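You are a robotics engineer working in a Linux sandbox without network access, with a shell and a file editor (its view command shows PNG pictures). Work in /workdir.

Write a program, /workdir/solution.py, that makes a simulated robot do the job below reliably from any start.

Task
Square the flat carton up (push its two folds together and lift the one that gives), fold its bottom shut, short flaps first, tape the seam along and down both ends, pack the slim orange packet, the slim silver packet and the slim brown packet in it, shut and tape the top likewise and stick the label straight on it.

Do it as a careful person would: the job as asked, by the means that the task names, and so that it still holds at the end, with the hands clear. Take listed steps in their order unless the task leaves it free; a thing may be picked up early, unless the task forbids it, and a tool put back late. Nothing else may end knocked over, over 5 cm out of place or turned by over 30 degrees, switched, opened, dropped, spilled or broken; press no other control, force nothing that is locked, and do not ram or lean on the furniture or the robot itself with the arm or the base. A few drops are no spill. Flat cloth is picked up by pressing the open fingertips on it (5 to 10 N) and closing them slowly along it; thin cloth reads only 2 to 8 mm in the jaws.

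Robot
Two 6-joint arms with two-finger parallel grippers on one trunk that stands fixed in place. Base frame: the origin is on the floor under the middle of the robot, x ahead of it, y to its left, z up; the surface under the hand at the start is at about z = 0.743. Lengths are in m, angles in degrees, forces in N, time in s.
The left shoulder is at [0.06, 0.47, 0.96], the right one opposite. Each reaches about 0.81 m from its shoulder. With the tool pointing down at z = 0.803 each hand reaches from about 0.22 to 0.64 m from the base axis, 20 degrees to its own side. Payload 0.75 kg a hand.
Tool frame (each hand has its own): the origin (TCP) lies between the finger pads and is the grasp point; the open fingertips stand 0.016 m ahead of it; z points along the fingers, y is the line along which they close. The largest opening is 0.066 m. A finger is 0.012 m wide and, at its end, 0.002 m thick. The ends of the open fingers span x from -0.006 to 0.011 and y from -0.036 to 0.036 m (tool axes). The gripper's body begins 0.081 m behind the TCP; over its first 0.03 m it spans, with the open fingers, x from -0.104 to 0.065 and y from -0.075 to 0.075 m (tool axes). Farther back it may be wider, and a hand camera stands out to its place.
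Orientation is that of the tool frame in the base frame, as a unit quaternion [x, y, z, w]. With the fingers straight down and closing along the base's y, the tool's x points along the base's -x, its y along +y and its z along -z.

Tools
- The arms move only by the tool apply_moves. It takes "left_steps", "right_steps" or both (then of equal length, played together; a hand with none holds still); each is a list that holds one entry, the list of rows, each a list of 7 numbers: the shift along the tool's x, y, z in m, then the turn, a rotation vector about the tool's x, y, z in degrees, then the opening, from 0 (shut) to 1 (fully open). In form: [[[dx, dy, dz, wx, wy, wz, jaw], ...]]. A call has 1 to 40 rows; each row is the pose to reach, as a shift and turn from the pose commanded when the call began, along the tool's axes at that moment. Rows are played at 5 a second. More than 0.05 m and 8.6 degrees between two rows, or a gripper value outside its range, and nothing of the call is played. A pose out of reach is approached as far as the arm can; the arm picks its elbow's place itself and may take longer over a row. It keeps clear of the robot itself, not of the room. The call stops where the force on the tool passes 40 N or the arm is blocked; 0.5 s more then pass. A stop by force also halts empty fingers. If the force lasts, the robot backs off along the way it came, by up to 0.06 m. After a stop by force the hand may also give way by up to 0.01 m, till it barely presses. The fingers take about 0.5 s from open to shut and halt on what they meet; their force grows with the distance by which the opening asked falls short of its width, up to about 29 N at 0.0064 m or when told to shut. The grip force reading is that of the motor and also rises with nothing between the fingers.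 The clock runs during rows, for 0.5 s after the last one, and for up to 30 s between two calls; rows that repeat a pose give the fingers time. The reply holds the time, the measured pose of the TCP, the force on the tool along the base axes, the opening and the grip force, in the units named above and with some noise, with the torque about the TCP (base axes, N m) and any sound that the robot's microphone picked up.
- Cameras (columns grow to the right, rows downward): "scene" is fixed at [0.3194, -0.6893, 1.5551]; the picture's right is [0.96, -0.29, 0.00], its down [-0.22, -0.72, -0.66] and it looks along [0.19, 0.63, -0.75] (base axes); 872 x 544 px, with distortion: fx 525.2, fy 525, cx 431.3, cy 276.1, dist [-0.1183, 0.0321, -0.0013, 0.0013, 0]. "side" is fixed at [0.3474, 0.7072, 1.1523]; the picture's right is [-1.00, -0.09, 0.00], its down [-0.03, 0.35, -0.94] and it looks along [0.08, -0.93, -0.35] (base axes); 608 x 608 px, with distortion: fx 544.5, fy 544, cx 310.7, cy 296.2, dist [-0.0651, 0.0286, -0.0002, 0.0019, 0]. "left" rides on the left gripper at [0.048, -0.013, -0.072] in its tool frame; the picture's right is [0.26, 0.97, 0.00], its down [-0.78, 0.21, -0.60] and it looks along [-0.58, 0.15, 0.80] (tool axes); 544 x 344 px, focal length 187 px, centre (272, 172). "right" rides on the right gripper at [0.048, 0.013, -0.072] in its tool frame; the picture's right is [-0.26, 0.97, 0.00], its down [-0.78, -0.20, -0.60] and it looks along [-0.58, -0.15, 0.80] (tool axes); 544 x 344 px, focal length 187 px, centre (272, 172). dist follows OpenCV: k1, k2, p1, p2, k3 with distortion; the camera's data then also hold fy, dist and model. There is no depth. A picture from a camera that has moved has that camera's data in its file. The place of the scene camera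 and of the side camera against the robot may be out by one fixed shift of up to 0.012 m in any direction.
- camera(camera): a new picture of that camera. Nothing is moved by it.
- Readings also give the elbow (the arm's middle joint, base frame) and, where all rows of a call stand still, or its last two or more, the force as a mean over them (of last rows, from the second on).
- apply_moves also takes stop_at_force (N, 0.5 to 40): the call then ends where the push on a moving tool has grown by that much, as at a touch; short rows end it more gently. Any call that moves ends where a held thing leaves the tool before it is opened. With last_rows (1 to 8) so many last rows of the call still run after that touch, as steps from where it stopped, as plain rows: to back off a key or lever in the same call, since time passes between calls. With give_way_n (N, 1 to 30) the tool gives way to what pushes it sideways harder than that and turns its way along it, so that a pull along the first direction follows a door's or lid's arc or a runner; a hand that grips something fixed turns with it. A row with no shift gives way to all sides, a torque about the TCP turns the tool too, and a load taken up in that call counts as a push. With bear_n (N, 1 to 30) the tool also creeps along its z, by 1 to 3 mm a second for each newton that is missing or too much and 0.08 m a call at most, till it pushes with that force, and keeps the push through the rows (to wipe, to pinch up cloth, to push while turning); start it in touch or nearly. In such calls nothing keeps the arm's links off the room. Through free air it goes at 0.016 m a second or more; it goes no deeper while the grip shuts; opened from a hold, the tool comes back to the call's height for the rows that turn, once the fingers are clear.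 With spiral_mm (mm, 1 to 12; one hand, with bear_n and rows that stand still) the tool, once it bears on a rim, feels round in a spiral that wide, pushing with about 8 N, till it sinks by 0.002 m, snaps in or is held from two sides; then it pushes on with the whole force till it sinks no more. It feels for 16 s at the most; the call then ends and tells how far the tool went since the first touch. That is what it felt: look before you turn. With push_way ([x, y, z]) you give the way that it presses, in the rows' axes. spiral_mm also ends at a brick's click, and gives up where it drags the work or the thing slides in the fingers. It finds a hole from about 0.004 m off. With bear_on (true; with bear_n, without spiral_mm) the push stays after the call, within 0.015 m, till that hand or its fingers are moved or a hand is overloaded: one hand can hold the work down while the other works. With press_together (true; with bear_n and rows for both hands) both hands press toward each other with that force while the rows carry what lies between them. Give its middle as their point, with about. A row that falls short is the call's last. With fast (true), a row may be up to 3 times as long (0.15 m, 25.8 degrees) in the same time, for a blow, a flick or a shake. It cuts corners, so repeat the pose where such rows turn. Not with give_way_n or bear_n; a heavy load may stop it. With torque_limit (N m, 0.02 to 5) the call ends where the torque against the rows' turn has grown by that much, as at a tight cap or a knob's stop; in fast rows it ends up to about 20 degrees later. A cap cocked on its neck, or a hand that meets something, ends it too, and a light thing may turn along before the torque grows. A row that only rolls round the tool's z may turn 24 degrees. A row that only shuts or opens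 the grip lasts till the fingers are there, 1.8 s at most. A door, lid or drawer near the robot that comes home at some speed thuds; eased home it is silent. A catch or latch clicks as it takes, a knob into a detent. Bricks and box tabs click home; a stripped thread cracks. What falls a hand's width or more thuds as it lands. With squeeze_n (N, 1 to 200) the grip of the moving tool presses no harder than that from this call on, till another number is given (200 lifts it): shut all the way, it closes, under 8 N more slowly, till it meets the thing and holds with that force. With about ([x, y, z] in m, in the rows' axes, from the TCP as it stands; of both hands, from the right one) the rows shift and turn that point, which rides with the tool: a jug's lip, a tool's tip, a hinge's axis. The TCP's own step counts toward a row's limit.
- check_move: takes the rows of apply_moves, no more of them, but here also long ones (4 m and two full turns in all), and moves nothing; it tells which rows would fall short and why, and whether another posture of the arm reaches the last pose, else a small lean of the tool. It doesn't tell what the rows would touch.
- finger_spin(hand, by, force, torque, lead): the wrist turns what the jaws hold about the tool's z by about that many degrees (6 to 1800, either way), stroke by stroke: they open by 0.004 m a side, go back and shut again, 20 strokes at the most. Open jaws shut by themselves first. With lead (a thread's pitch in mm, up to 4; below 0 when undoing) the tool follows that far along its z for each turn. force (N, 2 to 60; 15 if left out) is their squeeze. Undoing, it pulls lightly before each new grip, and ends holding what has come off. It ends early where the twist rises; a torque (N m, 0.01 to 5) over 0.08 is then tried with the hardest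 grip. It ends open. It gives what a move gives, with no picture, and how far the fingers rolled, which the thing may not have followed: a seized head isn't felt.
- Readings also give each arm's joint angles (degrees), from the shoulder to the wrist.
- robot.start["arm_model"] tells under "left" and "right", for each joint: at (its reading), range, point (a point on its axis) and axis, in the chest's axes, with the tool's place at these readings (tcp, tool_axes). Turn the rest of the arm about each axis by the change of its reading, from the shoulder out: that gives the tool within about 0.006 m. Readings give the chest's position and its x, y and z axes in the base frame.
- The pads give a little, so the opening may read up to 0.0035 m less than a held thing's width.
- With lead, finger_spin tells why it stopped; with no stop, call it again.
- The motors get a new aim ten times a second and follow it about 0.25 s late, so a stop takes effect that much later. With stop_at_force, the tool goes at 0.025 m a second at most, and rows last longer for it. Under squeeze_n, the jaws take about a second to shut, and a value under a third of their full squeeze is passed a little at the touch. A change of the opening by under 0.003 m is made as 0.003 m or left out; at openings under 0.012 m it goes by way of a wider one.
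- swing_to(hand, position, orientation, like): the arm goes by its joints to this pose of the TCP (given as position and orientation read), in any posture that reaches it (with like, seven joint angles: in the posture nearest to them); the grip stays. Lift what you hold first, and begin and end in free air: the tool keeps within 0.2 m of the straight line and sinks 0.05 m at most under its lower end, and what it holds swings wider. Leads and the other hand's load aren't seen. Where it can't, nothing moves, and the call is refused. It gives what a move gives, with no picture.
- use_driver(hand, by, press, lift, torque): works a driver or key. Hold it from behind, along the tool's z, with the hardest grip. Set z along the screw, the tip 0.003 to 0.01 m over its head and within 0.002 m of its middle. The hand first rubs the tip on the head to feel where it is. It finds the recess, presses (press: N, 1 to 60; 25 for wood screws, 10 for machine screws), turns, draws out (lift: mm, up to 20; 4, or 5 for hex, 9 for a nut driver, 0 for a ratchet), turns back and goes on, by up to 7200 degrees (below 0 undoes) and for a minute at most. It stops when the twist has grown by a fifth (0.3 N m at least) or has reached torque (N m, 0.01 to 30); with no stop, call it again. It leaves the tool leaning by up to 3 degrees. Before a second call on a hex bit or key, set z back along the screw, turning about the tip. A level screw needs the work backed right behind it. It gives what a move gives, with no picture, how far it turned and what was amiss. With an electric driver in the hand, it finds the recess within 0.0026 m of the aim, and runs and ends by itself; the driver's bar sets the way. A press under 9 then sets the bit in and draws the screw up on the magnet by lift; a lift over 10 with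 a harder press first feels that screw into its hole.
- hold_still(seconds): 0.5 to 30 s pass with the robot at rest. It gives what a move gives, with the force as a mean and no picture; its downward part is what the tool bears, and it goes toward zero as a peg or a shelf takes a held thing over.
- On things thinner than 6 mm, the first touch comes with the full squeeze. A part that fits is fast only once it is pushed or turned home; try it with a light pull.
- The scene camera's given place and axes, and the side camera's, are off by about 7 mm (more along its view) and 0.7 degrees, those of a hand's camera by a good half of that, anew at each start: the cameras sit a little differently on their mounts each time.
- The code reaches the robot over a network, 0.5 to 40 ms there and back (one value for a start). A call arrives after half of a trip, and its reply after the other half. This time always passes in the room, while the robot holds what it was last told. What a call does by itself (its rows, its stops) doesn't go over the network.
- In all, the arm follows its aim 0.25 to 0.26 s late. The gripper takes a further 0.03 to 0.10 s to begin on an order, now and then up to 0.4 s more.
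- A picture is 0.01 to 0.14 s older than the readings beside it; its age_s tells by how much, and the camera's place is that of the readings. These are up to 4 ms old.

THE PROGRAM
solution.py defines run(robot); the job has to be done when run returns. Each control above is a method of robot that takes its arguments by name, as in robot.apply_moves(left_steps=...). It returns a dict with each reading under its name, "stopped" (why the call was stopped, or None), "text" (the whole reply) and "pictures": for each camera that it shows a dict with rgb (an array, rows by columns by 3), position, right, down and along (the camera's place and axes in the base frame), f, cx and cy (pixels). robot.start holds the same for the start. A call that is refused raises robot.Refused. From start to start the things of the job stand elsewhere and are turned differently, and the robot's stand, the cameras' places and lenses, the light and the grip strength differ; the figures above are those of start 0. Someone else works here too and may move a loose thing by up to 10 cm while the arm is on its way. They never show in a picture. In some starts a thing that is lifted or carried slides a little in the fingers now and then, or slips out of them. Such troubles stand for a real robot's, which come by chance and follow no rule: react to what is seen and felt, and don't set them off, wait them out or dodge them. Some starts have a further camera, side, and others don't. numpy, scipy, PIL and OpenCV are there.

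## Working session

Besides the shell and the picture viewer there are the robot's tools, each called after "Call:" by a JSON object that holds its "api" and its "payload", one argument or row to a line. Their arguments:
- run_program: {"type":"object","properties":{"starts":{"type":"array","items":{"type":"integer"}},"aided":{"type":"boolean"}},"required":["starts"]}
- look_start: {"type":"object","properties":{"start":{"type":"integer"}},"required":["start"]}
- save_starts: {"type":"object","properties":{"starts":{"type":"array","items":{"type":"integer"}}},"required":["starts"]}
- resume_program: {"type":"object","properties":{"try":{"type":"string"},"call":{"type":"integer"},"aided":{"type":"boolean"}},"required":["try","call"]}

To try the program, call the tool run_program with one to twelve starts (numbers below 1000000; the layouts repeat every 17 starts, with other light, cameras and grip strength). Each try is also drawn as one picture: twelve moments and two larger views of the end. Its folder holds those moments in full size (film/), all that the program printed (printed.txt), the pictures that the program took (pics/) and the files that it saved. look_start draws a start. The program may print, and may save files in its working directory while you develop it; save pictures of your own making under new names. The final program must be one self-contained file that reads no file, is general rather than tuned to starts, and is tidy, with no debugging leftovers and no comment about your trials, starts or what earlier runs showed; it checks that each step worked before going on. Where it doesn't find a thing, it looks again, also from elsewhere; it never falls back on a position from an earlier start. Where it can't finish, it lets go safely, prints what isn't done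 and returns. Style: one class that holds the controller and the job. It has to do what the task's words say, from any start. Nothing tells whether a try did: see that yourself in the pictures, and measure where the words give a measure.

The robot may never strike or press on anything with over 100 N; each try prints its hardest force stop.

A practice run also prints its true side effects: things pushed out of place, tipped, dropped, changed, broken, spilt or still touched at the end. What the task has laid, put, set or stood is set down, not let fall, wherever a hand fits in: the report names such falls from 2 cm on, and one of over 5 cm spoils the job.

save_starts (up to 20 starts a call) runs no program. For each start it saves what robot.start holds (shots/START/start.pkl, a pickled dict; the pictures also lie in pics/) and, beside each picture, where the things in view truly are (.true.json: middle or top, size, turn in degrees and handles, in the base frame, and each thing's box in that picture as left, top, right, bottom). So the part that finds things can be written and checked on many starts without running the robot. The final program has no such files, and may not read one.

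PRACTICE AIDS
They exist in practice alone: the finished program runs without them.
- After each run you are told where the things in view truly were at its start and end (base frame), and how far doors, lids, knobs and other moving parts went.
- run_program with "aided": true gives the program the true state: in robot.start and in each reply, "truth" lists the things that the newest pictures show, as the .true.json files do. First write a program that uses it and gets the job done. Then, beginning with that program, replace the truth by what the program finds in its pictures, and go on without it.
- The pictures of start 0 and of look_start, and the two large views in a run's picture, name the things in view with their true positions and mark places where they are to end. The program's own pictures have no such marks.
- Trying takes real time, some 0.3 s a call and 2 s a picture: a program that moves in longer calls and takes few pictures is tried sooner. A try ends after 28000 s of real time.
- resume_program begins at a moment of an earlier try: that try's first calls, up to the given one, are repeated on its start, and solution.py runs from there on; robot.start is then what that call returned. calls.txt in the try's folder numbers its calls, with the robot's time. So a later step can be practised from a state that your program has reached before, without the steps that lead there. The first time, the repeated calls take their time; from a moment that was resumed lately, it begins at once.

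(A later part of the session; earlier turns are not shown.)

```bash
cd /workdir/dev; sed -n 365,612p sol.py
```

```text
        self.packet = None      # where the packet lies that is being packed
        self.label = None       # where the label lies on its feeder

    # ------------------------------------------------------------ moving

    def call(self, control, **arguments):
        reply = self.reading if self.room else getattr(self.robot, control)(**arguments)
        if "left_position" in reply:
            self.reading = reply
        return reply

    def joints(self, hand):
        return np.delete(self.reading[hand + "_joint angles"], 2)

    def width(self, hand):
        return self.reading[hand + "_gripper_width"]

    def tool(self, hand):
        """Where a tool truly is."""
        return self.goal(hand) if self.room else tool_pose(hand, self.joints(hand) + self.zero_error[hand])

    def tip(self, hand, finger=0):
        return at(self.tool(hand), FINGERTIP + finger * OPENING / 2 * Y)

    def goal(self, hand):
        return tool_pose(hand, self.target[hand])

    def lag(self):
        """How far the two hands together are held back from their goals."""
        return sum(gap(self.tool(hand), self.goal(hand))[0] for hand in HANDS)

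    def take_over(self):
        """Go on from where the arms stand, as at the start and after a stop."""
        for hand in HANDS:
            self.ordered[hand] = pose(self.reading[hand + "_position"],
                                      Rotation.from_quat(self.reading[hand + "_orientation"]).as_matrix())
        self.relax()

    def relax(self):
        """Drop the goals and pushes, and take the present postures for the goals."""
        for hand in HANDS:
            self.target[hand] = self.joints(hand) + self.zero_error[hand]
            self.trend[hand], self.trim[hand] = np.zeros(6), np.zeros(6)
            self.push[hand], self.pushing[hand] = np.zeros(3), np.zeros(3)

    def anchor(self):
        """Tell the robot the hands' poses outright, so that the rows count from poses that are known."""
        for hand in HANDS:
            tool = self.order(hand, self.target[hand])
            self.call("swing_to", hand=hand, position=tool[:3, 3].tolist(), like=self.reading[hand + "_joint angles"],
                      orientation=Rotation.from_matrix(tool[:3, :3]).as_quat().tolist())
            self.ordered[hand] = tool

    def room_at(self, hand, joints):
        """How far an arm is from its limits and from obstacles: ample from 1 on, none under 0."""
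        read, body = joints - self.zero_error[hand], at(tool_pose(hand, joints), HAND_BODY)
        return min(*(np.minimum(read - JOINT_MIN, JOINT_MAX - read) / JOINT_SPARE),
                   *((np.abs(at(inverse(frame), body)) - half).max(axis=1).min() / 0.015
                     for frame, half in self.obstacles.values()))

    def solve(self, hand, tool):
        joints = arm_joints(hand, tool)
        if self.room and joints is None:
            self.room[hand] = -99
            return self.target[hand]
        self.require(joints is not None and self.room_at(hand, joints) > -0.3, f"the {hand} hand can't reach there")
        return joints

    def require(self, condition, trouble):
        if not (condition or self.room):
            raise RuntimeError(trouble)

    def rehearse(self, step, options, *arguments):
        """Go through a step in thought with each option; gives the best for each hand, and the room they leave."""
        rooms = {hand: [] for hand in HANDS}
        for option in options:
            twin = copy.copy(self)
            vars(twin).update({name: copy.copy(value) for name, value in vars(self).items() if name != "robot"})
            twin.room = dict.fromkeys(HANDS, 1.0)
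            step.__func__(twin, *arguments, dict.fromkeys(HANDS, option))
            for hand in HANDS:
                rooms[hand].append(round(twin.room[hand], 1))
            if all(max(room) >= 1 for room in rooms.values()):
                break
        return {hand: options[np.argmax(rooms[hand])] for hand in HANDS}, min(map(max, rooms.values()))

    def perform(self, step, options, *arguments):
        choice, room = self.rehearse(step, options, *arguments)
        self.require(room > -0.25, "the work is out of reach")
        step(*arguments, choice)

    def order(self, hand, joints):
        """The pose to command so that an arm comes to these joints despite sag, friction and its push."""
        self.trend[hand] = np.clip(self.trend[hand] + (joints - self.target[hand]) / 0.15, -1, 1)
        self.target[hand] = joints
        missing = self.push[hand] - self.pushing[hand]
        self.pushing[hand] = self.pushing[hand] + unit(missing) * min(2.5, np.linalg.norm(missing))
        tool, points, axes = arm_chain(hand, joints)
        levers = [points[2] - points[1], points[3] - points[2], 0.2 * tool[:3, 2], -0.1 * tool[:3, 0]]
        sag = np.sum(SAG_PER_LEVER * (axes @ np.cross(levers, -Z).T), axis=1)
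        give = YIELD_PER_NM * (np.cross(axes, tool[:3, 3] - points) @ self.pushing[hand])
        lead = FRICTION_LAG * self.trend[hand] + self.trim[hand] + give - sag
        return tool_pose(hand, np.clip(joints - self.zero_error[hand] + lead, JOINT_MIN, JOINT_MAX))

    def play(self, paths, **options):
        """Run equally long lists of joint angles, one row for each."""
        if self.room:
            for hand, path in paths.items():
                stride = np.abs(np.diff([self.target[hand], *path], axis=0)).max()
                self.room[hand] = min(self.room[hand], (45 - stride) / 25, *(self.room_at(hand, q) for q in path))
                self.target[hand] = path[-1]
            return
        rows = [{hand: self.ordered[hand] for hand in paths}]
        for joints in zip(*paths.values()):
            last, new = rows[-1], {hand: self.order(hand, q) for hand, q in zip(paths, joints)}
            parts = int(np.max([np.divide(gap(last[hand], new[hand]), (0.048, 8.4)) for hand in paths])) + 1
            rows += [{hand: blend(last[hand], new[hand], (k + 1) / parts) for hand in paths} for k in range(parts)]
        for first in range(1, len(rows), 40):
            batch, steps = rows[first:first + 40], {}
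            for hand in paths:
                relative = [inverse(self.ordered[hand]) @ row[hand] for row in batch]
                steps[hand + "_steps"] = [[np.r_[step[:3, 3], rotation_vector(step), self.jaw[hand]].tolist()
                                           for step in relative]]
            reply = self.call("apply_moves", **steps, **options)
            trouble = reply["stopped"] or "a pose was out of reach" * ("out of reach" in reply["text"])
            if trouble:
                self.take_over()
                if "left the tool" in trouble:
                    self.jaw["right" if "right hand" in trouble else "left"] = 1.0
                raise RuntimeError(trouble)
            self.ordered.update(batch[-1])

    def move(self, speed=0.1, about=np.zeros(3), wary=False, **tools):
        """Take the hands together along straight lines through a pose, or equally many poses, each.

        A wary move is given up at a touch.
        """
        ways = {hand: [self.goal(hand), *np.reshape(poses, (-1, 4, 4))] @ pose(about) for hand, poses in tools.items()}
        paths = {hand: [] for hand in tools}
        for k in range(1, len(next(iter(ways.values())))):
            rows = int(np.max([np.divide(gap(way[k - 1], way[k]), (0.2 * speed, 6)) for way in ways.values()])) + 1
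            for hand, way in ways.items():
                paths[hand] += [self.solve(hand, blend(way[k - 1], way[k], (row + 1) / rows) @ pose(-about))
                                for row in range(rows)]
        self.play(paths, **({"stop_at_force": 13} if wary else {}))

    def travel(self, speed=0.2, **tools):
        """Move through free air: the tool point goes straight while the wrist joints turn evenly."""
        ends = {hand: self.solve(hand, tool) for hand, tool in tools.items()}
        rows = 1 + int(max(max(gap(self.goal(hand), tools[hand])[0] / (0.2 * speed),
                               np.abs(ends[hand] - self.target[hand]).max() / 6.5) for hand in tools))
        paths = {}
        for hand in tools:
            self.trim[hand] = np.zeros(6)
            paths[hand] = np.linspace(self.target[hand], ends[hand], rows + 1)[1:]
            places = np.linspace(self.goal(hand)[:3, 3], tools[hand][:3, 3], rows + 1)[1:]
            for joints, place in zip(paths[hand], places):
                for _ in range(4):
                    tool, points, axes = arm_chain(hand, joints)
                    slope = np.cross(axes[:3], tool[:3, 3] - points[:3])
                    joints[:3] += np.degrees(np.linalg.solve(slope @ slope.T + 1e-3 * np.eye(3),
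                                                             slope @ (place - tool[:3, 3])))
        self.play(paths)

    def press(self, **forces):
        """Let the hands push with these forces where they stand."""
        self.push.update(forces)
        rows = 1 + int(max(np.linalg.norm(force - self.pushing[hand]) for hand, force in forces.items()) / 2.5)
        self.play({hand: [self.target[hand]] * rows for hand in forces})

    def settle(self, *hands):
        """Trim away what the readings show to be left between free hands and their goals."""
        for _ in range(3):
            off = [hand for hand in hands if gap(self.tool(hand), self.goal(hand))[0] > 0.0012]
            for hand in off:
                error = self.target[hand] - self.joints(hand) - self.zero_error[hand]
                self.trim[hand] = self.trim[hand] + np.clip(np.where(np.abs(error) > 0.06, 0.8 * error, 0), -1, 1)
                self.trend[hand] = np.where(np.abs(error) > 0.1, np.sign(error), self.trend[hand])
            if off:
                self.play({hand: [self.target[hand]] for hand in off})

    def grip(self, hand, opening, squeeze=200):
        self.jaw[hand] = min(opening / OPENING, 1.0)
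        self.play({hand: [self.target[hand]] * 2}, squeeze_n=squeeze)

    def wait(self, seconds):
        self.call("hold_still", seconds=seconds)

    def rise(self, height, hands=HANDS):
        """Stop pushing and take the hands up to a height over the table, drawing them in if need be."""
        tools = {}
        for hand in hands:
            self.push[hand] = np.zeros(3)
            raised = shift(z=max(0.0, self.table + height - self.goal(hand)[2, 3])) @ self.goal(hand)
            inward = unit((SHOULDER[hand] - raised[:3, 3]) * (1, 1, 0))
            options = [pose(inward * draw) @ raised for draw in (0, 0.03, 0.06, 0.1)]
            options += [pose(option[:3, 3], aim(-Z - 0.4 * inward, inward)) for option in options]
            joints = [arm_joints(hand, tool) for tool in options]
            tools[hand] = options[np.argmax([-99 if q is None else min(self.room_at(hand, q), 0.5) for q in joints])]
        self.travel(speed=0.15, **tools)

    def stand_by(self, point, height, hands=HANDS):
        """Put the open hands to both sides of a point, at a height over the table, looking at it."""
        tools = {}
        for hand in hands:
            self.jaw[hand] = 1.0
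            place = np.array([0.36, np.clip(point[1], -0.12, 0.1) + 0.26 * SIDE[hand], self.table + height])
            tools[hand] = pose(place, aim(point - place, -Z) @ turn(Y, 10))
        self.travel(**tools)

    def lift(self, hand, *tools):
        """Lift what a hand holds through some poses, and remember the way back."""
        self.way_back[hand] = [shift(z=0.001) @ self.goal(hand)]
        for tool in tools:
            self.move(**{hand: tool})
            self.way_back[hand].insert(0, tool)

    def let_go(self, hand):
        self.press(**{hand: 0 * Z})
        self.grip(hand, self.width(hand) + 0.03)
        self.way_back.pop(hand, None)
        self.move(**{hand: shift(z=0.04) @ self.goal(hand) @ shift(z=-0.02)})
        self.rise(0.18, [hand])

    def set_down(self, hand):
        """Put what a hand has lifted back where it was taken from."""
        self.travel(**{hand: self.way_back[hand][0]})
        self.move(**{hand: self.way_back[hand]})
        self.let_go(hand)

    def recover(self):
        """After a mishap: let go, draw back, and put back what the hands carry."""
        self.obstacles.pop("box", None)
        self.way_back = {hand: way for hand, way in self.way_back.items()
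                         if self.jaw[hand] == 0 and self.width(hand) > 0.012}
        self.relax()
        self.press(left=0 * Z, right=0 * Z)
        free = [hand for hand in HANDS if hand not in self.way_back]
        for hand in free:
            self.grip(hand, self.width(hand) + 0.015)
        self.rise(0.27)
        self.stand_by(np.array([0.42, 0, self.table]), 0.33, free)
        self.anchor()
        for hand in list(self.way_back):
            self.set_down(hand)

    # ------------------------------------------------------------ seeing
```

```bash
cd /workdir/dev; sed -n 1478,1613p sol.py
```

```text
        for x, y in ((0, 0), (-0.025, 0), (-0.047, 0.024), (-0.047, -0.024), (0.047, -0.024), (0.047, 0.024)):
            self.dab(place, x, y)

    # ------------------------------------------------------------ the job

    def get_bearings(self):
        self.survey()
        self.gun_ready = pose((0.45, -0.47, self.table + GUN_HEIGHT), turn(Z, 55))
        self.label = shift(0.55, 0.25, self.table + LABEL_HEIGHT)

    def find_feeder(self):
        self.find_label(self.view_table("left"), 0.26)

    def open_carton(self):
        if self.tries and self.check_lying() > 15:
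            return
        self.require(abs(at(inverse(self.flat), self.spot[:3, 3])[1]) < RIM + 0.03,
                     "no part of the table is known to be within reach of both arms")
        if min(self.rehearse(step, LEANS)[1] for step in (self.clear_fold, self.open_up, self.square_up)) < 0.1:
            self.perform(self.centre_flat, (10, 20, 30, 40))
            self.check_lying()
        self.perform(self.clear_fold, LEANS)
        self.perform(self.open_up, LEANS)
        self.require(self.check_lying() > 15, "the carton stays flat")

    def square_carton(self):
        if self.tries:
            self.open_carton()
        self.perform(self.square_up, LEANS)
        self.require(self.check_lying() > 78, "the carton isn't square")

    def stand_carton(self):
        if not (self.tries and self.stands()):
            self.perform(self.stand_up, FLAP_GRIPS)
            self.require(self.stands(), "the carton doesn't stand")

    def seal(self):
        """Shut the upper flaps, short ones first, and tape the seam."""
        if self.tries and not self.flaps_up and self.is_taped():
            return
        self.bring_gun(self.gun_ready)
        self.ready_box()
        if self.tries and self.flaps_up == 4:
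            self.spread_long_flaps()
            self.ready_box()
        if self.flaps_up:
            self.perform(self.fold_short_flaps, (0, 5, 10, -5, 15))
            self.ready_box()
        self.perform(self.fold_long_flaps, (0, 10, -10, 20))
        self.view_box(["right"])
        self.take_gun()
        self.perform(self.tape_seam, (12, 16, 20, 24))
        self.set_down("right")
        self.press(left=0 * Z)
        self.require(self.is_taped(), "the tape has a gap")

    def return_gun(self):
        self.rise(0.3)
        self.bring_gun(self.gun_home)

    def right_box(self):
        if self.bottom_up():
            self.perform(self.turn_over, TURNING_GRIPS)
            self.require(not self.bottom_up(), "the box is still upside down")
        self.spot = pose((self.spot[0, 3], -0.078, self.table), turn(Z, -25))

    def pack_packet(self, colour, side):
        if self.tries and self.find_packed(colour):
            return
        for may_clear in (True, True, True, False):
            self.ready_box()
            self.packet = shift(0.42, 0.22, self.table)
            self.find_packet(colour, self.view_table("left"), 0.26, range(-90, 90, 9))
            room = self.rehearse(self.pack, PACKET_GRIPS, colour, side)[1] if may_clear else 1
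            across = at(inverse(self.box), self.packet[:3, 3])[1]
            if room < 0 and across < 0.18:
                self.perform(self.sweep, FLAP_GRIPS, min(0.2 - across, 0.09))
            elif room <= 0.5 and gap(self.packet, self.label)[0] < 0.18 or room < -0.2 and self.packet[0, 3] > 0.4:
                self.perform(self.rake, (25, 35, 15))
            else:
                break
        self.perform(self.pack, PACKET_GRIPS, colour, side)
        self.require(self.find_packed(colour), f"the {colour} packet isn't in the box")

    def make_room(self, colour, side):
        self.require(not self.tries or self.find_packed(colour), f"the {colour} packet isn't in sight")
        self.perform(self.shove, (0, 180), side)
        self.require(self.find_packed(colour) and side * at(inverse(self.box), self.packet[:3, 3])[1] > 0.048,
                     f"the {colour} packet doesn't lie along the wall")

    def label_box(self):
        if not self.is_labelled():
            self.find_feeder()
            self.perform(self.stick_label, LABEL_GRIPS)
            self.require(self.is_labelled(), "the label isn't straight on the box")

    def steps(self):
        return [("find the carton", self.get_bearings), ("find the label", self.find_feeder),
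                ("open the carton", self.open_carton), ("square it up", self.square_carton),
                ("stand it up", self.stand_carton), ("shut and tape the bottom", self.seal),
                ("put the tape gun back", self.return_gun), ("turn the box over", self.right_box),
                ("pack the orange packet", self.pack_packet, "orange", 1),
                ("push it aside", self.make_room, "orange", 1),
                ("pack the silver packet", self.pack_packet, "silver", -1),
                ("push it aside", self.make_room, "silver", -1),
                ("pack the brown packet", self.pack_packet, "brown", 0),
                ("shut and tape the top", self.seal), ("put the tape gun back", self.return_gun),
                ("stick the label on", self.label_box)]

    def succeeds(self, name, step, *arguments):
        try:
            step(*arguments)
        except (RuntimeError, self.robot.Refused) as trouble:
            self.trouble = str(trouble)
            print(f"Couldn't {name}: {trouble}")
            return False
        return True

    def achieve(self, *step):
        """Try a step, and again after each mishap; gives whether it was done in the end."""
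        self.trouble = ""
        for self.tries in range(8):
            if self.succeeds(*step):
                return True
            any(self.succeeds("draw back", self.recover) for _ in range(3))
        return False

    def work(self):
        steps = self.steps()
        while steps and self.achieve(*steps[0]):
            steps.pop(0)
        print("Not done: " + "; ".join(step[0] for step in steps) if steps else "The parcel is finished.")


def run(robot):
    CartonPacker(robot).work()
```

```bash
cd /workdir/dev; cat L; cat devrun.py | head -120; ./L 113_123 60 200 200 | head -120
```

```text
#!/bin/sh
awk -v a=$2 -v b=$3 '$1+0>0{n=$1} n>=a && n<=b' /workdir/runs/$(echo $1 | sed s/_/_start/)/log.txt | grep -v -E " (left|right|scene)$" | cut -c1-${4:-210}
"""dev wrapper round sol.CartonPacker: logging, truth comparison, checkpoints"""
import sys,os,re,pickle,time,traceback,types; sys.path.insert(0,'/workdir/dev')
import numpy as np
src=open('/workdir/dev/sol.py').read(); sol=types.ModuleType('sol'); exec(compile(src,'/workdir/dev/sol.py','exec'),sol.__dict__); globals().update({k:v for k,v in sol.__dict__.items() if k[0]!='_' and k!='run'})
np.set_printoptions(precision=3,suppress=True,linewidth=200,legacy='1.25')
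heading=lambda F:np.degrees(np.arctan2(F[1,0],F[0,0]))
f0=lambda a,k=0:','.join('%.*f'%(k,x) for x in a)
class Dev(CartonPacker):
    def __init__(s,robot,state=None):
        CartonPacker.__init__(s,robot); s.n=0; s.T={}
        if state: s.__dict__.update(pickle.load(open('/workdir/runs/%s/state_%d.pkl'%state,'rb')))
        s.fake=robot.__class__.__name__=='Fake'; s.note(robot.start); globals()['logf']=open('log.txt','w',buffering=1); open('sol_used.py','w').write(src)
    def note(s,r):
        for t in r.get('truth') or []: s.T[t['name']]=t
    def save(s,tag=''):
        pickle.dump({k:v for k,v in s.__dict__.items() if k not in('robot','reading','logf','fake') and not callable(v)},open(f'state_{s.n}.pkl','wb')); print('CK',s.n,tag,'t',s.reading['time_s'],s.ang())
    def ang(s):
        T=s.T
        if 'flat carton' not in T: return ''
        g=lambda n:'%.0f'%T['flat carton '+n]['now'] if 'flat carton '+n in T else '?'; t=T['flat carton']
        return f"c {f0(t['centre'],3)} y{t['yaw']:.0f} t{t['tilt']} w{g('left wall')} "+' '.join(e[0]+','.join(g(f'{n} {e} flap') for n in('left','right','front','back')) for e in('bottom','top'))
    def call(s,control,**kw):
        if s.room: return s.reading
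        s.n+=1; r=CartonPacker.call(s,control,**kw); s.note(r)
        st=[f for f in traceback.extract_stack() if f.filename.endswith('sol.py') and f.name not in('play','call','<listcomp>')]
        where=' '.join(f'{f.name}:{f.lineno}' for f in st[-2:-1])+' '+(st[-1].name if st else '')
        extra=[l for l in r['text'].split('\n') if not re.match(r'(left_|right_|chest|time_s|taken|stops so far|(left|right) joints allow)',l)]
        if control=='camera':
            pickle.dump(dict(name=kw['camera'],pic=r['pictures'][kw['camera']],reading={k:v for k,v in s.reading.items() if k not in('pictures','truth')},T=dict(s.T),cal=(s.zero_error,s.mount_error,s.cast)),open(f'v{s.n:03d}.pkl','wb')) if not s.fake else 0
            print(s.n,where,kw['camera'],file=logf)
        else:
            print(s.n,where,*[f"| {h[0]} e {f0((s.tool(h)-s.goal(h))[:3,3]*1000)} F {f0(r[h+'_wrist_force'])} w{s.width(h)*1000:.0f}" for h in HANDS if h+'_steps' in kw],'|',s.ang(),*extra,file=logf)
        for l in extra:
            if 'heard: rip' not in l: print('   >>',s.n,where,l[:200])
        return r
    def order(s,h,q):
        T=CartonPacker.order(s,h,q); return tool_pose(h,q) if s.fake else T
    def rehearse(s,step,options,*a):
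        f=step.__func__; twins=[]
        def g(self,*b): self.why={}; f(self,*b); twins.append(self)
        c,r=CartonPacker.rehearse(s,types.MethodType(g,s),options,*a); T={h:twins[list(options).index(c[h])] for h in HANDS}
        print('  >',f.__name__,*[x for x in a if np.ndim(x)==0],list(c.values()),*[T[h].why[h] for h in HANDS if T[h].room[h]<.5],'room',*['%.1f'%T[h].room[h] for h in HANDS]); return c,r
    def blame(s,h,t):
        s.why[h]='%s@%s %s'%(h[0],[f.lineno for f in traceback.extract_stack() if f.filename.endswith('sol.py') and f.name not in('move','travel','solve','play','press','settle','grip')][-1],t)
    def solve(s,h,T):
        old=s.room and s.room[h]; q=CartonPacker.solve(s,h,T)
        if s.room and s.room[h]<old: s.blame(h,'far')
        return q
    def play(s,paths,**k):
        old=s.room and dict(s.room); CartonPacker.play(s,paths,**k)
        for h in paths if s.room else []:
            if s.room[h]<min(old[h],.5):
                q=min(paths[h],key=lambda q:s.room_at(h,q)); m=np.minimum(q-s.zero_error[h]-JOINT_MIN,JOINT_MAX-q+s.zero_error[h])/JOINT_SPARE
                s.blame(h,'jump' if s.room_at(h,q)>s.room[h]+1e-6 else f'q{m.argmin()+1}' if m.min()<s.room[h]+1e-6 else 'obst')
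    def true_box(s):
        t=s.T['flat carton']; F=pose([*t['centre'][:2],s.box[2,3]],turn(Z,t['yaw']))
        return min([shift(*s.offset[:2])@F@shift(0,k*.0865)@turn(Z,a) for k in(-1,1) for a in(0,180)],key=lambda B:gap(B,s.box)[0]+gap(B,s.box)[1]/1000)
    def find_box(s):
        if s.fake or s.room: return 0
        s.best=-1; d=CartonPacker.find_box(s); B=s.true_box(); print('  box',s.n,'moved %.0f'%(d*1000),'err',f0((s.box-B)[:2,3]*1000),'%.1f'%(heading(s.box)-heading(B)),'score %.2f'%s.best,'at',f0(s.box[:2,3],3),round(heading(s.box))); return d
    def adjust(s,flat,views):
        F,a=CartonPacker.adjust(s,flat,views); s.offset=F[:3,3]-s.T['flat carton']['centre']+[0,0,.0017]; print('  adjust',round(a,2),s.vs_flat(F),*[f0(s.zero_error[h],1) for h in HANDS]); return F,a
    def vs_flat(s,F):
        t=s.T.get('flat carton')
        return t and f"err {f0((F[:3,3]-t['centre']+[0,0,.0017])*1000)} {heading(F)-t['yaw']:.1f}"
    def search(s,*a,**k):
        r=CartonPacker.search(s,*a,**k); s.best=max(getattr(s,'best',-1),r[1]); s.scores=getattr(s,'scores',[])[-3:]+[r[1]]; return r
    def find_lying(s,skews):
        if s.fake or s.room: return 0
        s.best=-1; d=CartonPacker.find_lying(s,skews); print('  lying',s.n,s.vs_flat(s.flat),'skew',s.skew,'score %.2f'%s.best); return d
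    def true_on_table(s,name,z=0,spin=0):
        t=s.T[name]; return pose([*np.add(t['centre'],s.offset)[:2],s.table+z],turn(Z,t['yaw']+spin))
    def true_gun(s): return s.true_on_table('red tape gun',.023)@shift(-.058,-.018 if s.T['red tape gun']['tilt']<90 else .018)
    def slide_gun(s,goal,grip):
        CartonPacker.slide_gun(s,goal,grip)
        if s.fake and not s.room: t=s.T['red tape gun']; t['centre'][:2]=at(goal,(.058,.018,0))[:2]; t['yaw']=heading(goal)
    def find_gun(s,*a):
        if s.fake: s.lay_gun(s.true_gun()); return 0
        s.best=-1; s.support=0; d=CartonPacker.find_gun(s,*a); E=inverse(s.true_gun())@s.gun; print('  gun',s.n,'moved %.0f'%(d*1000),'err',f0(E[:2,3]*1000),'%.1f'%heading(E),'score',f0(s.scores[-len(a[-1]):],2),s.support,'tilt',s.T['red tape gun']['tilt']); return d
    def fit(s,*a,**k):
        r=CartonPacker.fit(s,*a,**k); s.support=max(r[1],getattr(s,'support',0)); return r
    def held_gun(s):
        from core2 import gun_truth
        g=shift(-.058,-.018,.023); return pose(s.offset)@gun_truth(s.T['red tape gun'],s.tool('right')@inverse(s.hold))@g
    def measure_hold(s,*a):
        if s.room or s.fake: return
        s.support=0; CartonPacker.measure_hold(s,*a); G=s.held_gun(); M=s.tool('right')@inverse(s.hold)
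        print('  hold',s.n,f0(s.hold[:3,3]*1000),'sag %.0f'%np.degrees(np.arctan2(s.hold[0,2],-s.hold[2,2])),'roller err',f0((at(inverse(G)@M,ROLLER)-ROLLER)*1000),'rot',f0(rotation_vector(inverse(G)@M),1),'n',s.support)
    def roll(s,*st):
        for x in st:
            CartonPacker.roll(s,x)
            if not(s.room or s.fake): print('    roller',x,f0(at(inverse(s.true_box()@shift(z=HINGE))@s.held_gun(),ROLLER)*1000),file=logf)
    cheat=False
    def find_packet(s,c,views,reach,yaws):
        G=s.true_on_table(f'slim {c} packet'); old=s.packet
        if s.fake: s.packet=G; return 0
        s.best=-1
        try: d=CartonPacker.find_packet(s,c,views,reach,yaws)
        except RuntimeError:
            if not s.cheat: print('  packet',c,'not seen %.2f'%s.best); raise
        E=inverse(G)@s.packet; print('  packet',c,s.n,'err',f0(E[:2,3]*1000),'%.0f'%((heading(E)+90)%180-90),'score %.2f'%s.best)
        if s.cheat: s.packet=min(G,G@turn(Z,180),key=lambda P:gap(P,old)[1])
        return gap(old,s.packet)[0]
    def holds_middle(s,*a):
        if s.fake or s.room: return True
        r=CartonPacker.holds_middle(s,*a); print('  middle',s.n,r); return r
    def rake(s,*a):
        CartonPacker.rake(s,*a)
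        if s.fake and not s.room:
            t=min([t for t in s.T.values() if 'packet' in t['name']],key=lambda t:np.linalg.norm(t['centre']-s.packet[:3,3])); t['centre'][:2]=(s.packet[:3,3]-.07*s.packet[:3,1]*np.sign(s.packet[0,1]))[:2]
    def find_label(s,views,reach):
        G=s.true_on_table('label',.075,90); s.best=-1
        if s.fake: s.pinpoint=lambda *a:(G,1)
        d=CartonPacker.find_label(s,views,reach); E=inverse(G)@s.label; print('  label',s.n,'err',f0(E[:2,3]*1000),'%.1f'%heading(E),'score %.2f'%s.best); return d
    def tape_marks(s,*a):
        m=CartonPacker.tape_marks(s,*a)|s.fake; print('  tape',s.n,''.join('.#'[int(x)] for x in m)); return m
    def stands(s):
        if s.fake: s.rise(.33); s.stand_by(s.spot[:3,3]+.1*Z,.33); return True
        s.scores=[]; r=CartonPacker.stands(s); print('  stands',r,f0(s.scores,2)); return r
    def bottom_up(s):
61 survey:797 travel | r e -1,-1,0 F -3,-5,-3 w66 | c 0.450,0.083,0.743 y-66 t0 w2 b0,-0,0,0 t0,-0,0,0
62 survey:798 wait | c 0.450,0.083,0.743 y-66 t0 w2 b0,-0,0,0 t0,-0,0,0
64 survey:797 travel | r e -0,2,3 F 1,3,0 w66 | c 0.450,0.083,0.743 y-66 t0 w2 b0,-0,0,0 t0,-0,0,0
65 survey:798 wait | c 0.450,0.083,0.743 y-66 t0 w2 b0,-0,0,0 t0,-0,0,0
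67 survey:797 travel | r e -1,1,-1 F -0,-0,2 w66 | c 0.450,0.083,0.743 y-66 t0 w2 b0,-0,0,0 t0,-0,0,0
68 survey:798 wait | c 0.450,0.083,0.743 y-66 t0 w2 b0,-0,0,0 t0,-0,0,0
70 park:769 travel | l e -0,1,2 F 0,0,-2 w66 | r e -1,1,1 F 0,-0,-2 w66 | c 0.450,0.083,0.743 y-66 t0 w2 b0,-0,0,0 t0,-0,0,0
71 park:769 travel | l e 0,0,-1 F -2,2,-1 w66 | r e 3,-0,-2 F -2,-3,-1 w66 | c 0.450,0.083,0.743 y-66 t0 w2 b0,-0,0,0 t0,-0,0,0
73 sight_flat:782 look side
74 park:769 travel | l e 1,1,-0 F -0,-0,-1 w66 | r e -0,-3,-4 F -2,2,-0 w66 | c 0.450,0.083,0.743 y-66 t0 w2 b0,-0,0,0 t0,-0,0,0
76 sight_flat:782 look side
77 look_from:624 travel | l e -2,1,-4 F -1,2,-2 w66 | c 0.450,0.083,0.743 y-66 t0 w2 b0,-0,0,0 t0,-0,0,0
78 look_from:626 wait | c 0.450,0.083,0.743 y-66 t0 w2 b0,-0,0,0 t0,-0,0,0
80 look_from:624 travel | l e -2,1,-1 F 3,-0,1 w66 | c 0.450,0.083,0.743 y-66 t0 w2 b0,-0,0,0 t0,-0,0,0
81 look_from:626 wait | c 0.450,0.083,0.743 y-66 t0 w2 b0,-0,0,0 t0,-0,0,0
83 look_from:624 travel | l e -3,2,0 F -3,1,-2 w66 | c 0.450,0.083,0.743 y-66 t0 w2 b0,-0,0,0 t0,-0,0,0
84 look_from:626 wait | c 0.450,0.083,0.743 y-66 t0 w2 b0,-0,0,0 t0,-0,0,0
87 clear_fold:865 travel | l e 2,1,-2 F 1,-0,0 w0 | c 0.450,0.083,0.743 y-66 t0 w2 b0,-0,0,0 t0,-0,0,0
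88 clear_fold:866 move | l e 1,2,-1 F 1,-0,-3 w0 | c 0.450,0.083,0.743 y-66 t0 w2 b0,-0,0,0 t0,-0,0,0
89 open_up:885 travel | l e -0,1,1 F 2,-1,-1 w0 | r e 1,-1,0 F -5,-2,-0 w66 | c 0.450,0.083,0.743 y-66 t0 w2 b0,-0,0,0 t0,-0,0,0
93 open_up:887 move | l e -1,0,0 F -2,1,1 w0 | r e 0,-1,-0 F -0,0,1 w66 | c 0.450,0.083,0.743 y-66 t0 w2 b0,-0,0,0 t0,-0,0,0
94 open_up:888 move | l e 0,3,-0 F -1,0,2 w0 | r e -1,-2,-1 F -1,-0,1 w66 | c 0.450,0.083,0.743 y-66 t0 w2 b0,-0,0,0 t0,-0,0,0
95 open_up:889 settle | l e 1,1,-0 F -3,2,1 w0 | r e -1,-1,-0 F -3,-3,1 w66 | c 0.450,0.082,0.743 y-66 t0 w2 b0,-0,0,0 t0,-0,0,0
96 open_up:889 settle | l e -0,-1,-0 F -1,2,1 w0 | r e 1,0,1 F -3,-2,1 w66 | c 0.450,0.081,0.743 y-65 t0 w2 b0,-0,0,0 t0,-0,0,0
97 open_up:889 settle | r e -1,-0,-1 F -1,-3,2 w66 | c 0.450,0.081,0.743 y-65 t0 w2 b0,-0,0,0 t0,-0,0,0
98 open_up:890 press | l e 1,-3,0 F -8,16,2 w0 | r e 1,-0,-2 F 8,-14,2 w66 | c 0.452,0.080,0.743 y-65 t0 w2 b0,-0,0,0 t0,-0,0,0
99 open_up:892 move | l e 5,-4,2 F 0,-0,1 w0 | r e 1,-10,-24 F -3,-2,1 w66 | c 0.455,0.076,0.745 y-66 t1 w2 b0,-0,0,0 t0,-0,0,0 stopped in row 4 (right hand): the arm was blocked; the commanded pose i
100 recover:601 press | l e 0,-0,0 F 0,0,-2 w0 | r e 1,1,0 F -1,-1,-1 w66 | c 0.455,0.077,0.743 y-66 t0 w2 b0,-0,0,0 t0,-0,0,0
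101 recover:604 grip | l e 1,-0,2 F 0,1,-1 w15 | c 0.459,0.070,0.746 y-66 t2 w2 b0,-0,0,0 t0,-0,0,0
102 recover:604 grip | r e 3,0,1 F 2,0,-2 w66 | c 0.459,0.070,0.746 y-66 t2 w2 b0,-0,0,0 t0,-0,0,0
103 rise:564 travel | l e -1,-0,5 F 1,-0,-1 w15 | r e 1,-2,8 F 0,-1,-2 w66 | c 0.459,0.069,0.743 y-66 t0 w2 b0,0,0,0 t0,-0,0,0
104 stand_by:573 travel | l e -2,-0,8 F 0,-1,-1 w66 | r e -1,-1,7 F 3,1,2 w66 | c 0.459,0.069,0.743 y-66 t0 w2 b0,0,0,0 t0,-0,0,0
105 recover:607 anchor | c 0.459,0.069,0.743 y-66 t0 w2 b0,0,0,0 t0,-0,0,0
106 recover:607 anchor | c 0.459,0.069,0.743 y-66 t0 w2 b0,0,0,0 t0,-0,0,0
107 rise:564 travel | l e -1,-0,8 F -2,1,-0 w66 | r e -1,-4,2 F -1,-2,-2 w66 | c 0.459,0.069,0.743 y-66 t0 w2 b0,0,0,0 t0,-0,0,0
108 stand_by:573 travel | l e -1,-2,1 F 4,-1,-0 w66 | r e -0,-0,0 F 0,1,2 w66 | c 0.459,0.069,0.743 y-66 t0 w2 b0,0,0,0 t0,-0,0,0
112 clear_fold:865 travel | l e -1,2,-0 F -2,3,1 w0 | c 0.459,0.069,0.743 y-66 t0 w2 b0,0,0,0 t0,-0,0,0
113 clear_fold:866 move | l e 0,1,1 F -0,-0,-1 w0 | c 0.459,0.069,0.743 y-66 t0 w2 b0,0,0,0 t0,-0,0,0
114 open_up:885 travel | l e -1,-0,0 F 3,-2,-0 w0 | r e -2,-1,1 F -5,-1,-0 w66 | c 0.459,0.069,0.743 y-66 t0 w2 b0,0,0,0 t0,0,0,0
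118 open_up:887 move | l e -0,1,1 F -2,1,2 w0 | r e 1,2,4 F -1,-0,3 w66 | c 0.459,0.069,0.743 y-66 t0 w2 b0,0,0,0 t0,0,0,0
119 open_up:888 move | l e -0,1,1 F -2,2,0 w0 | r e 1,-1,1 F 1,-0,1 w66 | c 0.459,0.068,0.743 y-66 t0 w2 b0,0,0,0 t0,0,0,0
120 open_up:889 settle | l e -1,-1,0 F -2,2,1 w0 | r e 1,-0,-0 F 1,0,1 w66 | c 0.458,0.067,0.743 y-65 t0 w2 b0,0,0,0 t0,0,0,0
121 open_up:889 settle | l e -1,-1,-0 F -3,2,5 w0 | c 0.458,0.067,0.743 y-65 t0 w2 b0,0,0,0 t0,0,0,0
122 open_up:889 settle | l e 0,0,-0 F 0,-1,-2 w0 | c 0.459,0.067,0.743 y-65 t0 w2 b0,0,0,0 t0,0,0,0
123 open_up:890 press | l e 3,2,1 F -5,11,0 w0 | r e -1,2,-2 F 3,-11,2 w66 | c 0.460,0.068,0.743 y-66 t0 w2 b0,0,0,0 t0,0,0,0
124 open_up:892 move | l e 6,1,3 F -1,1,-0 w0 | r e -0,-6,-21 F -4,-4,0 w66 | c 0.463,0.066,0.746 y-67 t1 w2 b0,0,0,0 t0,0,0,0 stopped in row 5 (right hand): the arm was blocked; the commanded pose is
125 recover:601 press | l e -1,-0,-0 F -0,0,-2 w0 | r e 3,3,3 F -2,-1,-0 w66 | c 0.462,0.065,0.743 y-66 t0 w2 b0,-0,0,0 t0,0,0,0
126 recover:604 grip | l e 1,-2,2 F 2,-1,-1 w15 | c 0.467,0.056,0.743 y-66 t0 w2 b0,-0,0,0 t0,0,0,0
127 recover:604 grip | r e 3,3,3 F -2,-0,-2 w66 | c 0.467,0.056,0.743 y-66 t0 w2 b0,-0,0,0 t0,0,0,0
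128 rise:564 travel | l e 1,1,6 F 1,0,-2 w15 | r e 1,-1,10 F -0,-0,-3 w66 | c 0.467,0.056,0.743 y-66 t0 w2 b0,-0,0,0 t0,0,0,0
129 stand_by:573 travel | l e -1,-1,4 F -1,-1,-1 w66 | r e -2,0,7 F 2,2,2 w66 | c 0.467,0.056,0.743 y-66 t0 w2 b0,-0,0,0 t0,0,0,0
130 recover:607 anchor | c 0.467,0.056,0.743 y-66 t0 w2 b0,-0,0,0 t0,0,0,0
131 recover:607 anchor | c 0.467,0.056,0.743 y-66 t0 w2 b0,-0,0,0 t0,0,0,0
132 rise:564 travel | l e -1,-0,5 F 0,-1,-0 w66 | r e -4,-2,1 F -3,-2,-2 w66 | c 0.467,0.056,0.743 y-66 t0 w2 b0,-0,0,0 t0,0,0,0
133 stand_by:573 travel | l e -1,1,1 F 3,-1,0 w66 | r e 1,-2,0 F -0,0,2 w66 | c 0.467,0.056,0.743 y-66 t0 w2 b0,-0,0,0 t0,0,0,0
137 clear_fold:865 travel | l e 0,2,-0 F -2,2,1 w0 | c 0.467,0.056,0.743 y-66 t0 w2 b0,-0,0,0 t0,0,0,0
138 clear_fold:866 move | l e -1,3,-2 F 0,-1,-2 w0 | c 0.467,0.056,0.743 y-66 t0 w2 b0,-0,0,0 t0,0,0,0
139 open_up:885 travel | l e -0,1,-0 F 2,-2,-1 w0 | r e -1,-3,-0 F -4,-2,1 w66 | c 0.467,0.056,0.743 y-66 t0 w2 b0,-0,0,0 t0,0,0,0
143 open_up:887 move | l e 1,0,1 F -1,1,2 w0 | r e -1,11,8 F -1,2,5 w66 | c 0.467,0.056,0.743 y-66 t0 w2 b0,-0,0,0 t0,0,0,0
144 open_up:888 move | l e 2,2,0 F -2,3,1 w0 | r e 1,1,1 F 2,2,2 w66 | c 0.467,0.055,0.743 y-66 t0 w2 b0,-0,0,0 t0,0,0,0
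145 open_up:889 settle | l e -0,-1,0 F 2,1,3 w0 | r e -1,-1,0 F -2,-1,3 w66 | c 0.467,0.054,0.743 y-66 t0 w2 b0,-0,0,0 t0,0,0,0
146 open_up:889 settle | r e -1,-0,-1 F -2,-0,3 w66 | c 0.467,0.054,0.743 y-66 t0 w2 b0,-0,0,0 t0,0,0,0
147 open_up:889 settle | r e -1,-0,-1 F -4,-1,2 w66 | c 0.467,0.054,0.743 y-66 t0 w2 b0,-0,0,0 t0,0,0,0
148 open_up:890 press | l e -0,-1,0 F -6,13,4 w0 | r e 0,2,-1 F 6,-10,4 w66 | c 0.467,0.054,0.743 y-65 t0 w2 b0,-0,0,0 t0,0,0,0
149 open_up:892 move | l e 1,-3,0 F 0,1,0 w0 | r e 2,-7,-19 F -4,-3,0 w66 | c 0.468,0.051,0.743 y-66 t0 w4 b0,-0,0,0 t0,0,0,0 stopped in row 5 (right hand): the arm was blocked; the commanded pose is 
150 recover:601 press | l e 1,-1,2 F 1,-1,-1 w0 | r e 2,3,3 F -1,0,-1 w66 | c 0.468,0.050,0.743 y-66 t0 w2 b0,-0,0,0 t0,0,0,0
151 recover:604 grip | l e 1,-1,4 F 0,-0,-1 w15 | c 0.472,0.042,0.743 y-65 t0 w2 b0,-0,0,0 t0,0,0,0
152 recover:604 grip | r e 2,3,3 F -0,-1,-1 w66 | c 0.472,0.042,0.743 y-65 t0 w2 b0,-0,0,0 t0,0,0,0
153 rise:564 travel | l e 1,4,10 F -1,-0,-2 w15 | r e -1,-2,6 F -0,-0,-2 w66 | c 0.472,0.042,0.743 y-65 t0 w2 b0,-0,0,0 t0,0,0,0
154 stand_by:573 travel | l e -2,-0,8 F 3,-1,1 w66 | r e -2,2,5 F 2,2,1 w66 | c 0.472,0.042,0.743 y-65 t0 w2 b0,-0,0,0 t0,0,0,0
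155 recover:607 anchor | c 0.472,0.042,0.743 y-65 t0 w2 b0,-0,0,0 t0,0,0,0
156 recover:607 anchor | c 0.472,0.042,0.743 y-65 t0 w2 b0,-0,0,0 t0,0,0,0
157 rise:564 travel | l e -4,0,6 F 0,-1,1 w66 | r e -4,-1,1 F -2,-1,-2 w66 | c 0.472,0.042,0.743 y-65 t0 w2 b0,-0,0,0 t0,0,0,0
158 stand_by:573 travel | l e 1,-0,3 F 1,-0,1 w66 | r e 1,-0,3 F 3,1,1 w66 | c 0.472,0.042,0.743 y-65 t0 w2 b0,-0,0,0 t0,0,0,0
162 clear_fold:865 travel | l e -0,-0,1 F -3,2,0 w0 | c 0.472,0.042,0.743 y-65 t0 w2 b0,-0,0,0 t0,0,0,0
163 clear_fold:866 move | l e 1,0,-1 F 1,0,-1 w0 | c 0.472,0.042,0.743 y-65 t0 w2 b0,-0,0,0 t0,0,0,0
164 open_up:885 travel | l e -1,-1,0 F 2,-3,-1 w0 | r e -2,-4,-1 F -5,-3,-1 w66 | c 0.472,0.042,0.743 y-65 t0 w2 b0,-0,0,0 t0,0,0,0
168 open_up:887 move | l e 1,0,1 F -1,1,2 w0 | r e 1,14,18 F -1,4,15 w65 | c 0.472,0.042,0.743 y-65 t0 w2 b0,-0,0,0 t0,0,0,0
169 open_up:888 move | l e 2,3,-0 F -4,4,5 w0 | r e -2,5,8 F 1,0,2 w66 | c 0.472,0.042,0.743 y-65 t0 w2 b0,-0,0,0 t0,0,0,0
170 open_up:889 settle | l e -1,-1,-0 F -1,1,1 w0 | r e -2,3,3 F -8,-1,9 w65 | c 0.472,0.041,0.747 y-65 t2 w2 b0,0,0,0 t0,0,0,0
171 open_up:889 settle | r e -0,3,2 F -8,-0,9 w65 | c 0.472,0.040,0.747 y-65 t2 w2 b0,0,0,0 t0,0,0,0
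172 open_up:889 settle | r e 1,3,2 F -2,2,11 w65 | c 0.471,0.040,0.747 y-64 t2 w2 b0,0,0,0 t0,0,0,0
173 open_up:890 press | l e 1,-6,2 F -7,14,2 w0 | r e 2,4,2 F 2,-8,15 w66 | c 0.473,0.037,0.748 y-64 t2 w2 b0,0,0,0 t0,0,0,0
174 open_up:892 move | l e 0,-26,11 F -0,0,0 w0 | r e -37,56,-13 F 2,2,-2 w66 | c 0.476,0.020,0.743 y-64 t0 w2 b0,0,0,0 t0,0,0,0
175 open_up:894 move | l e -2,-19,7 F 0,-1,-1 w0 | r e -11,19,-12 F -1,-0,-2 w66 | c 0.476,0.020,0.743 y-64 t0 w2 b0,0,0,0 t0,0,0,0
176 open_up:902 move | l e -1,-13,5 F -0,0,0 w0 | r e -4,6,-5 F -3,-1,6 w66 | c 0.476,0.020,0.747 y-64 t2 w2 b0,0,0,0 t0,0,0,0
177 open_up:904 move | l e -1,-1,-1 F 2,-1,-3 w0 | r e 1,-8,-15 F -0,0,-2 w66 | c 0.477,0.019,0.743 y-64 t0 w2 b0,0,0,0 t0,0,0,0
178 rise:564 travel | l e 1,-0,-0 F 0,-0,-3 w0 | r e 1,-3,-3 F 1,0,-2 w66 | c 0.477,0.019,0.743 y-64 t0 w2 b0,0,0,0 t0,0,0,0
179 stand_by:573 travel | l e -1,-1,2 F 1,-2,0 w66 | r e 3,-1,1 F 2,0,1 w66 | c 0.477,0.019,0.743 y-64 t0 w2 b0,0,0,0 t0,0,0,0
183 recover:601 press | l e 1,1,-0 F 1,1,-0 w66 | r e -1,-0,-1 F -2,-1,-1 w66 | c 0.477,0.019,0.743 y-64 t0 w2 b0,0,0,0 t0,0,0,0
184 recover:604 grip | l e 1,1,-0 F 1,-0,-0 w66 | c 0.477,0.019,0.743 y-64 t0 w2 b0,0,0,0 t0,0,0,0
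185 recover:604 grip | r e -1,-0,-1 F -2,-1,-1 w66 | c 0.477,0.019,0.743 y-64 t0 w2 b0,0,0,0 t0,0,0,0
186 rise:564 travel | l e 1,2,0 F -1,0,-1 w66 | r e -1,0,0 F -0,-0,-2 w66 | c 0.477,0.019,0.743 y-64 t0 w2 b0,0,0,0 t0,0,0,0
187 stand_by:573 travel | l e 1,1,-3 F -2,1,-2 w66 | r e 1,-0,-4 F -2,-1,-0 w66 | c 0.477,0.019,0.743 y-64 t0 w2 b0,0,0,0 t0,0,0,0
188 recover:607 anchor | c 0.477,0.019,0.743 y-64 t0 w2 b0,0,0,0 t0,0,0,0
189 recover:607 anchor | c 0.477,0.019,0.743 y-64 t0 w2 b0,0,0,0 t0,0,0,0
190 rise:564 travel | l e 1,1,-2 F -2,1,-2 w66 | r e 0,-1,-4 F -2,-2,-2 w66 | c 0.477,0.019,0.743 y-64 t0 w2 b0,0,0,0 t0,0,0,0
191 stand_by:573 travel | l e 1,1,-2 F 1,-0,2 w66 | r e -1,1,2 F 2,2,1 w66 | c 0.477,0.019,0.743 y-64 t0 w2 b0,0,0,0 t0,0,0,0
195 clear_fold:865 travel | l e 0,1,0 F -2,3,-0 w0 | c 0.477,0.019,0.743 y-64 t0 w2 b0,0,0,0 t0,0,0,0
196 clear_fold:866 move | l e 0,1,-0 F -0,-0,-1 w0 | c 0.477,0.019,0.743 y-64 t0 w2 b0,0,0,0 t0,0,0,0
197 open_up:885 travel | l e -2,-1,-0 F 2,-3,-1 w0 | r e -2,-3,0 F -5,-2,0 w66 | c 0.477,0.019,0.743 y-64 t0 w2 b0,0,0,0 t0,0,0,0
```

```bash
cd /workdir/dev; cut -c1-260 ../runs/113_start123/out.txt | head -70; grep -A3 "^99 " ../runs/113_start123/log.txt | cut -c1-700 | head -3; ls ../runs/113_start123 | head -30 | tr '\n' ' '; ls ../runs/113_start123/film
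```

```text
  adjust 0.92 err -1,-2,-1 -0.1 1.4,0.2,-0.3,-2.9,-0.5,0.5 -2.2,-0.2,0.4,4.1,1.2,-2.5
CK 76 0:get_bearings t 128.4 c 0.450,0.083,0.743 y-66 t0 w2 b0,-0,0,0 t0,-0,0,0
  label 86 err -0,-2 0.1 score 0.81
CK 86 1:find_feeder t 146.7 c 0.450,0.083,0.743 y-66 t0 w2 b0,-0,0,0 t0,-0,0,0
  > clear_fold [10, 10] room 1.0 1.0
  > open_up [0, 10] room 1.0 1.0
  > square_up [0, 15] room 1.0 1.0
  > clear_fold [10, 10] room 1.0 1.0
  > open_up [0, 10] room 1.0 1.0
  lying 92 err 1,-2,-1 -0.3 skew 2 score 0.49
   >> 99 open_up:892 move stopped in row 4 (right hand): the arm was blocked; the commanded pose is now the measured one
!! 99 ['open_carton:1500', 'open_up:892', 'move:509'] c 0.455,0.076,0.745 y-66 t1 w2 b0,-0,0,0 t0,-0,0,0
Couldn't open the carton: stopped in row 4 (right hand): the arm was blocked; the commanded pose is now the measured one
  lying 111 err -1,-3,-1 -0.1 skew 2 score 0.84
  > clear_fold [10, 10] room 1.0 1.0
  > open_up [0, 10] room 1.0 1.0
  > square_up [0, 15] room 1.0 1.0
  > clear_fold [10, 10] room 1.0 1.0
  > open_up [0, 10] room 1.0 1.0
  lying 117 err -1,-4,-1 -0.2 skew 2 score 0.50
   >> 124 open_up:892 move stopped in row 5 (right hand): the arm was blocked; the commanded pose is now the measured one
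!! 124 ['open_carton:1500', 'open_up:892', 'move:509'] c 0.463,0.066,0.746 y-67 t1 w2 b0,0,0,0 t0,0,0,0
Couldn't open the carton: stopped in row 5 (right hand): the arm was blocked; the commanded pose is now the measured one
  lying 136 err -2,-3,-1 -0.1 skew 2 score 0.81
  > clear_fold [10, 10] room 1.0 1.0
  > open_up [0, 10] room 1.0 1.0
  > square_up [0, 10] room 1.0 1.0
  > clear_fold [10, 10] room 1.0 1.0
  > open_up [0, 10] room 1.0 1.0
  lying 142 err -1,-3,-1 -0.2 skew 2 score 0.47
   >> 149 open_up:892 move stopped in row 5 (right hand): the arm was blocked; the commanded pose is now the measured one
!! 149 ['open_carton:1500', 'open_up:892', 'move:509'] c 0.468,0.051,0.743 y-66 t0 w4 b0,-0,0,0 t0,0,0,0
Couldn't open the carton: stopped in row 5 (right hand): the arm was blocked; the commanded pose is now the measured one
  lying 161 err -1,-3,-1 -0.6 skew 2 score 0.77
  > clear_fold [10, 10] room 1.0 1.0
  > open_up [0, 10] room 1.0 1.0
  > square_up [0, 10] room 1.0 1.0
  > clear_fold [10, 10] room 1.0 1.0
  > open_up [0, 10] room 1.0 1.0
  lying 167 err -1,-4,-1 -0.6 skew 2 score 0.47
  lying 182 err -1,-4,-1 -0.5 skew 2 score 0.76
!! 182 ['open_carton:1501'] c 0.477,0.019,0.743 y-64 t0 w2 b0,0,0,0 t0,0,0,0
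Couldn't open the carton: the carton stays flat
  lying 194 err -1,-4,-1 -0.5 skew 2 score 0.75
  > clear_fold [10, 10] room 1.0 1.0
  > open_up [-10, 10] room 1.0 1.0
  > square_up [-10, 10] room 1.0 1.0
  > clear_fold [10, 10] room 1.0 1.0
  > open_up [-10, 10] room 1.0 1.0
  lying 200 err -1,-4,-1 -0.7 skew 2 score 0.48
  lying 217 err -2,-3,-1 -0.0 skew 2 score 0.74
!! 217 ['open_carton:1501'] c 0.483,-0.002,0.743 y-62 t0 w2 b0,0,0,-0 t0,0,0,0
Couldn't open the carton: the carton stays flat
  lying 229 err -2,-3,-1 -0.1 skew 2 score 0.77
  > clear_fold [10, 10] room 1.0 1.0
  > open_up [-10, 10] room 1.0 1.0
  > square_up [-10, 10] room 1.0 1.0
  > clear_fold [10, 10] room 1.0 1.0
  > open_up [-10, 10] room 1.0 1.0
  lying 235 err -2,-4,-1 -0.0 skew 2 score 0.49
  lying 250 err -2,-4,-1 -0.3 skew 2 score 0.76
!! 250 ['open_carton:1501'] c 0.479,-0.037,0.743 y-58 t0 w2 b0,0,0,-0 t0,0,0,0
Couldn't open the carton: the carton stays flat
  lying 262 err -2,-4,-1 -0.6 skew 2 score 0.87
  > clear_fold [10, 10] room 1.0 1.0
  > open_up [20, 10] room 1.0 1.0
  > square_up [20, 10] room 1.0 1.0
  > clear_fold [10, 10] room 1.0 1.0
  > open_up [20, 10] room 1.0 1.0
  lying 268 err -2,-4,-1 -0.7 skew 2 score 0.52
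99 open_up:892 move | l e 5,-4,2 F 0,-0,1 w0 | r e 1,-10,-24 F -3,-2,1 w66 | c 0.455,0.076,0.745 y-66 t1 w2 b0,-0,0,0 t0,-0,0,0 stopped in row 4 (right hand): the arm was blocked; the commanded pose is now the measured one
100 recover:601 press | l e 0,-0,0 F 0,0,-2 w0 | r e 1,1,0 F -1,-1,-1 w66 | c 0.455,0.077,0.743 y-66 t0 w2 b0,-0,0,0 t0,-0,0,0
101 recover:604 grip | l e 1,-0,2 F 0,1,-1 w15 | c 0.459,0.070,0.746 y-66 t2 w2 b0,-0,0,0 t0,-0,0,0
calls.txt exp_used.py film film.png log.txt out.txt pics printed.txt sol_used.py solution.py state_76.pkl state_86.pkl v002.pkl v003.pkl v005.pkl v006.pkl v011.pkl v014.pkl v017.pkl v020.pkl v023.pkl v026.pkl v029.pkl v032.pkl v035.pkl v038.pkl v042.pkl v045.pkl v048.pkl v051.pkl 00_0s.png
01_37s.png
02_67s.png
03_109s.png
04_147s.png
05_196s.png
06_234s.png
07_289s.png
08_353s.png
09_411s.png
10_450s.png
11_487s.png
```

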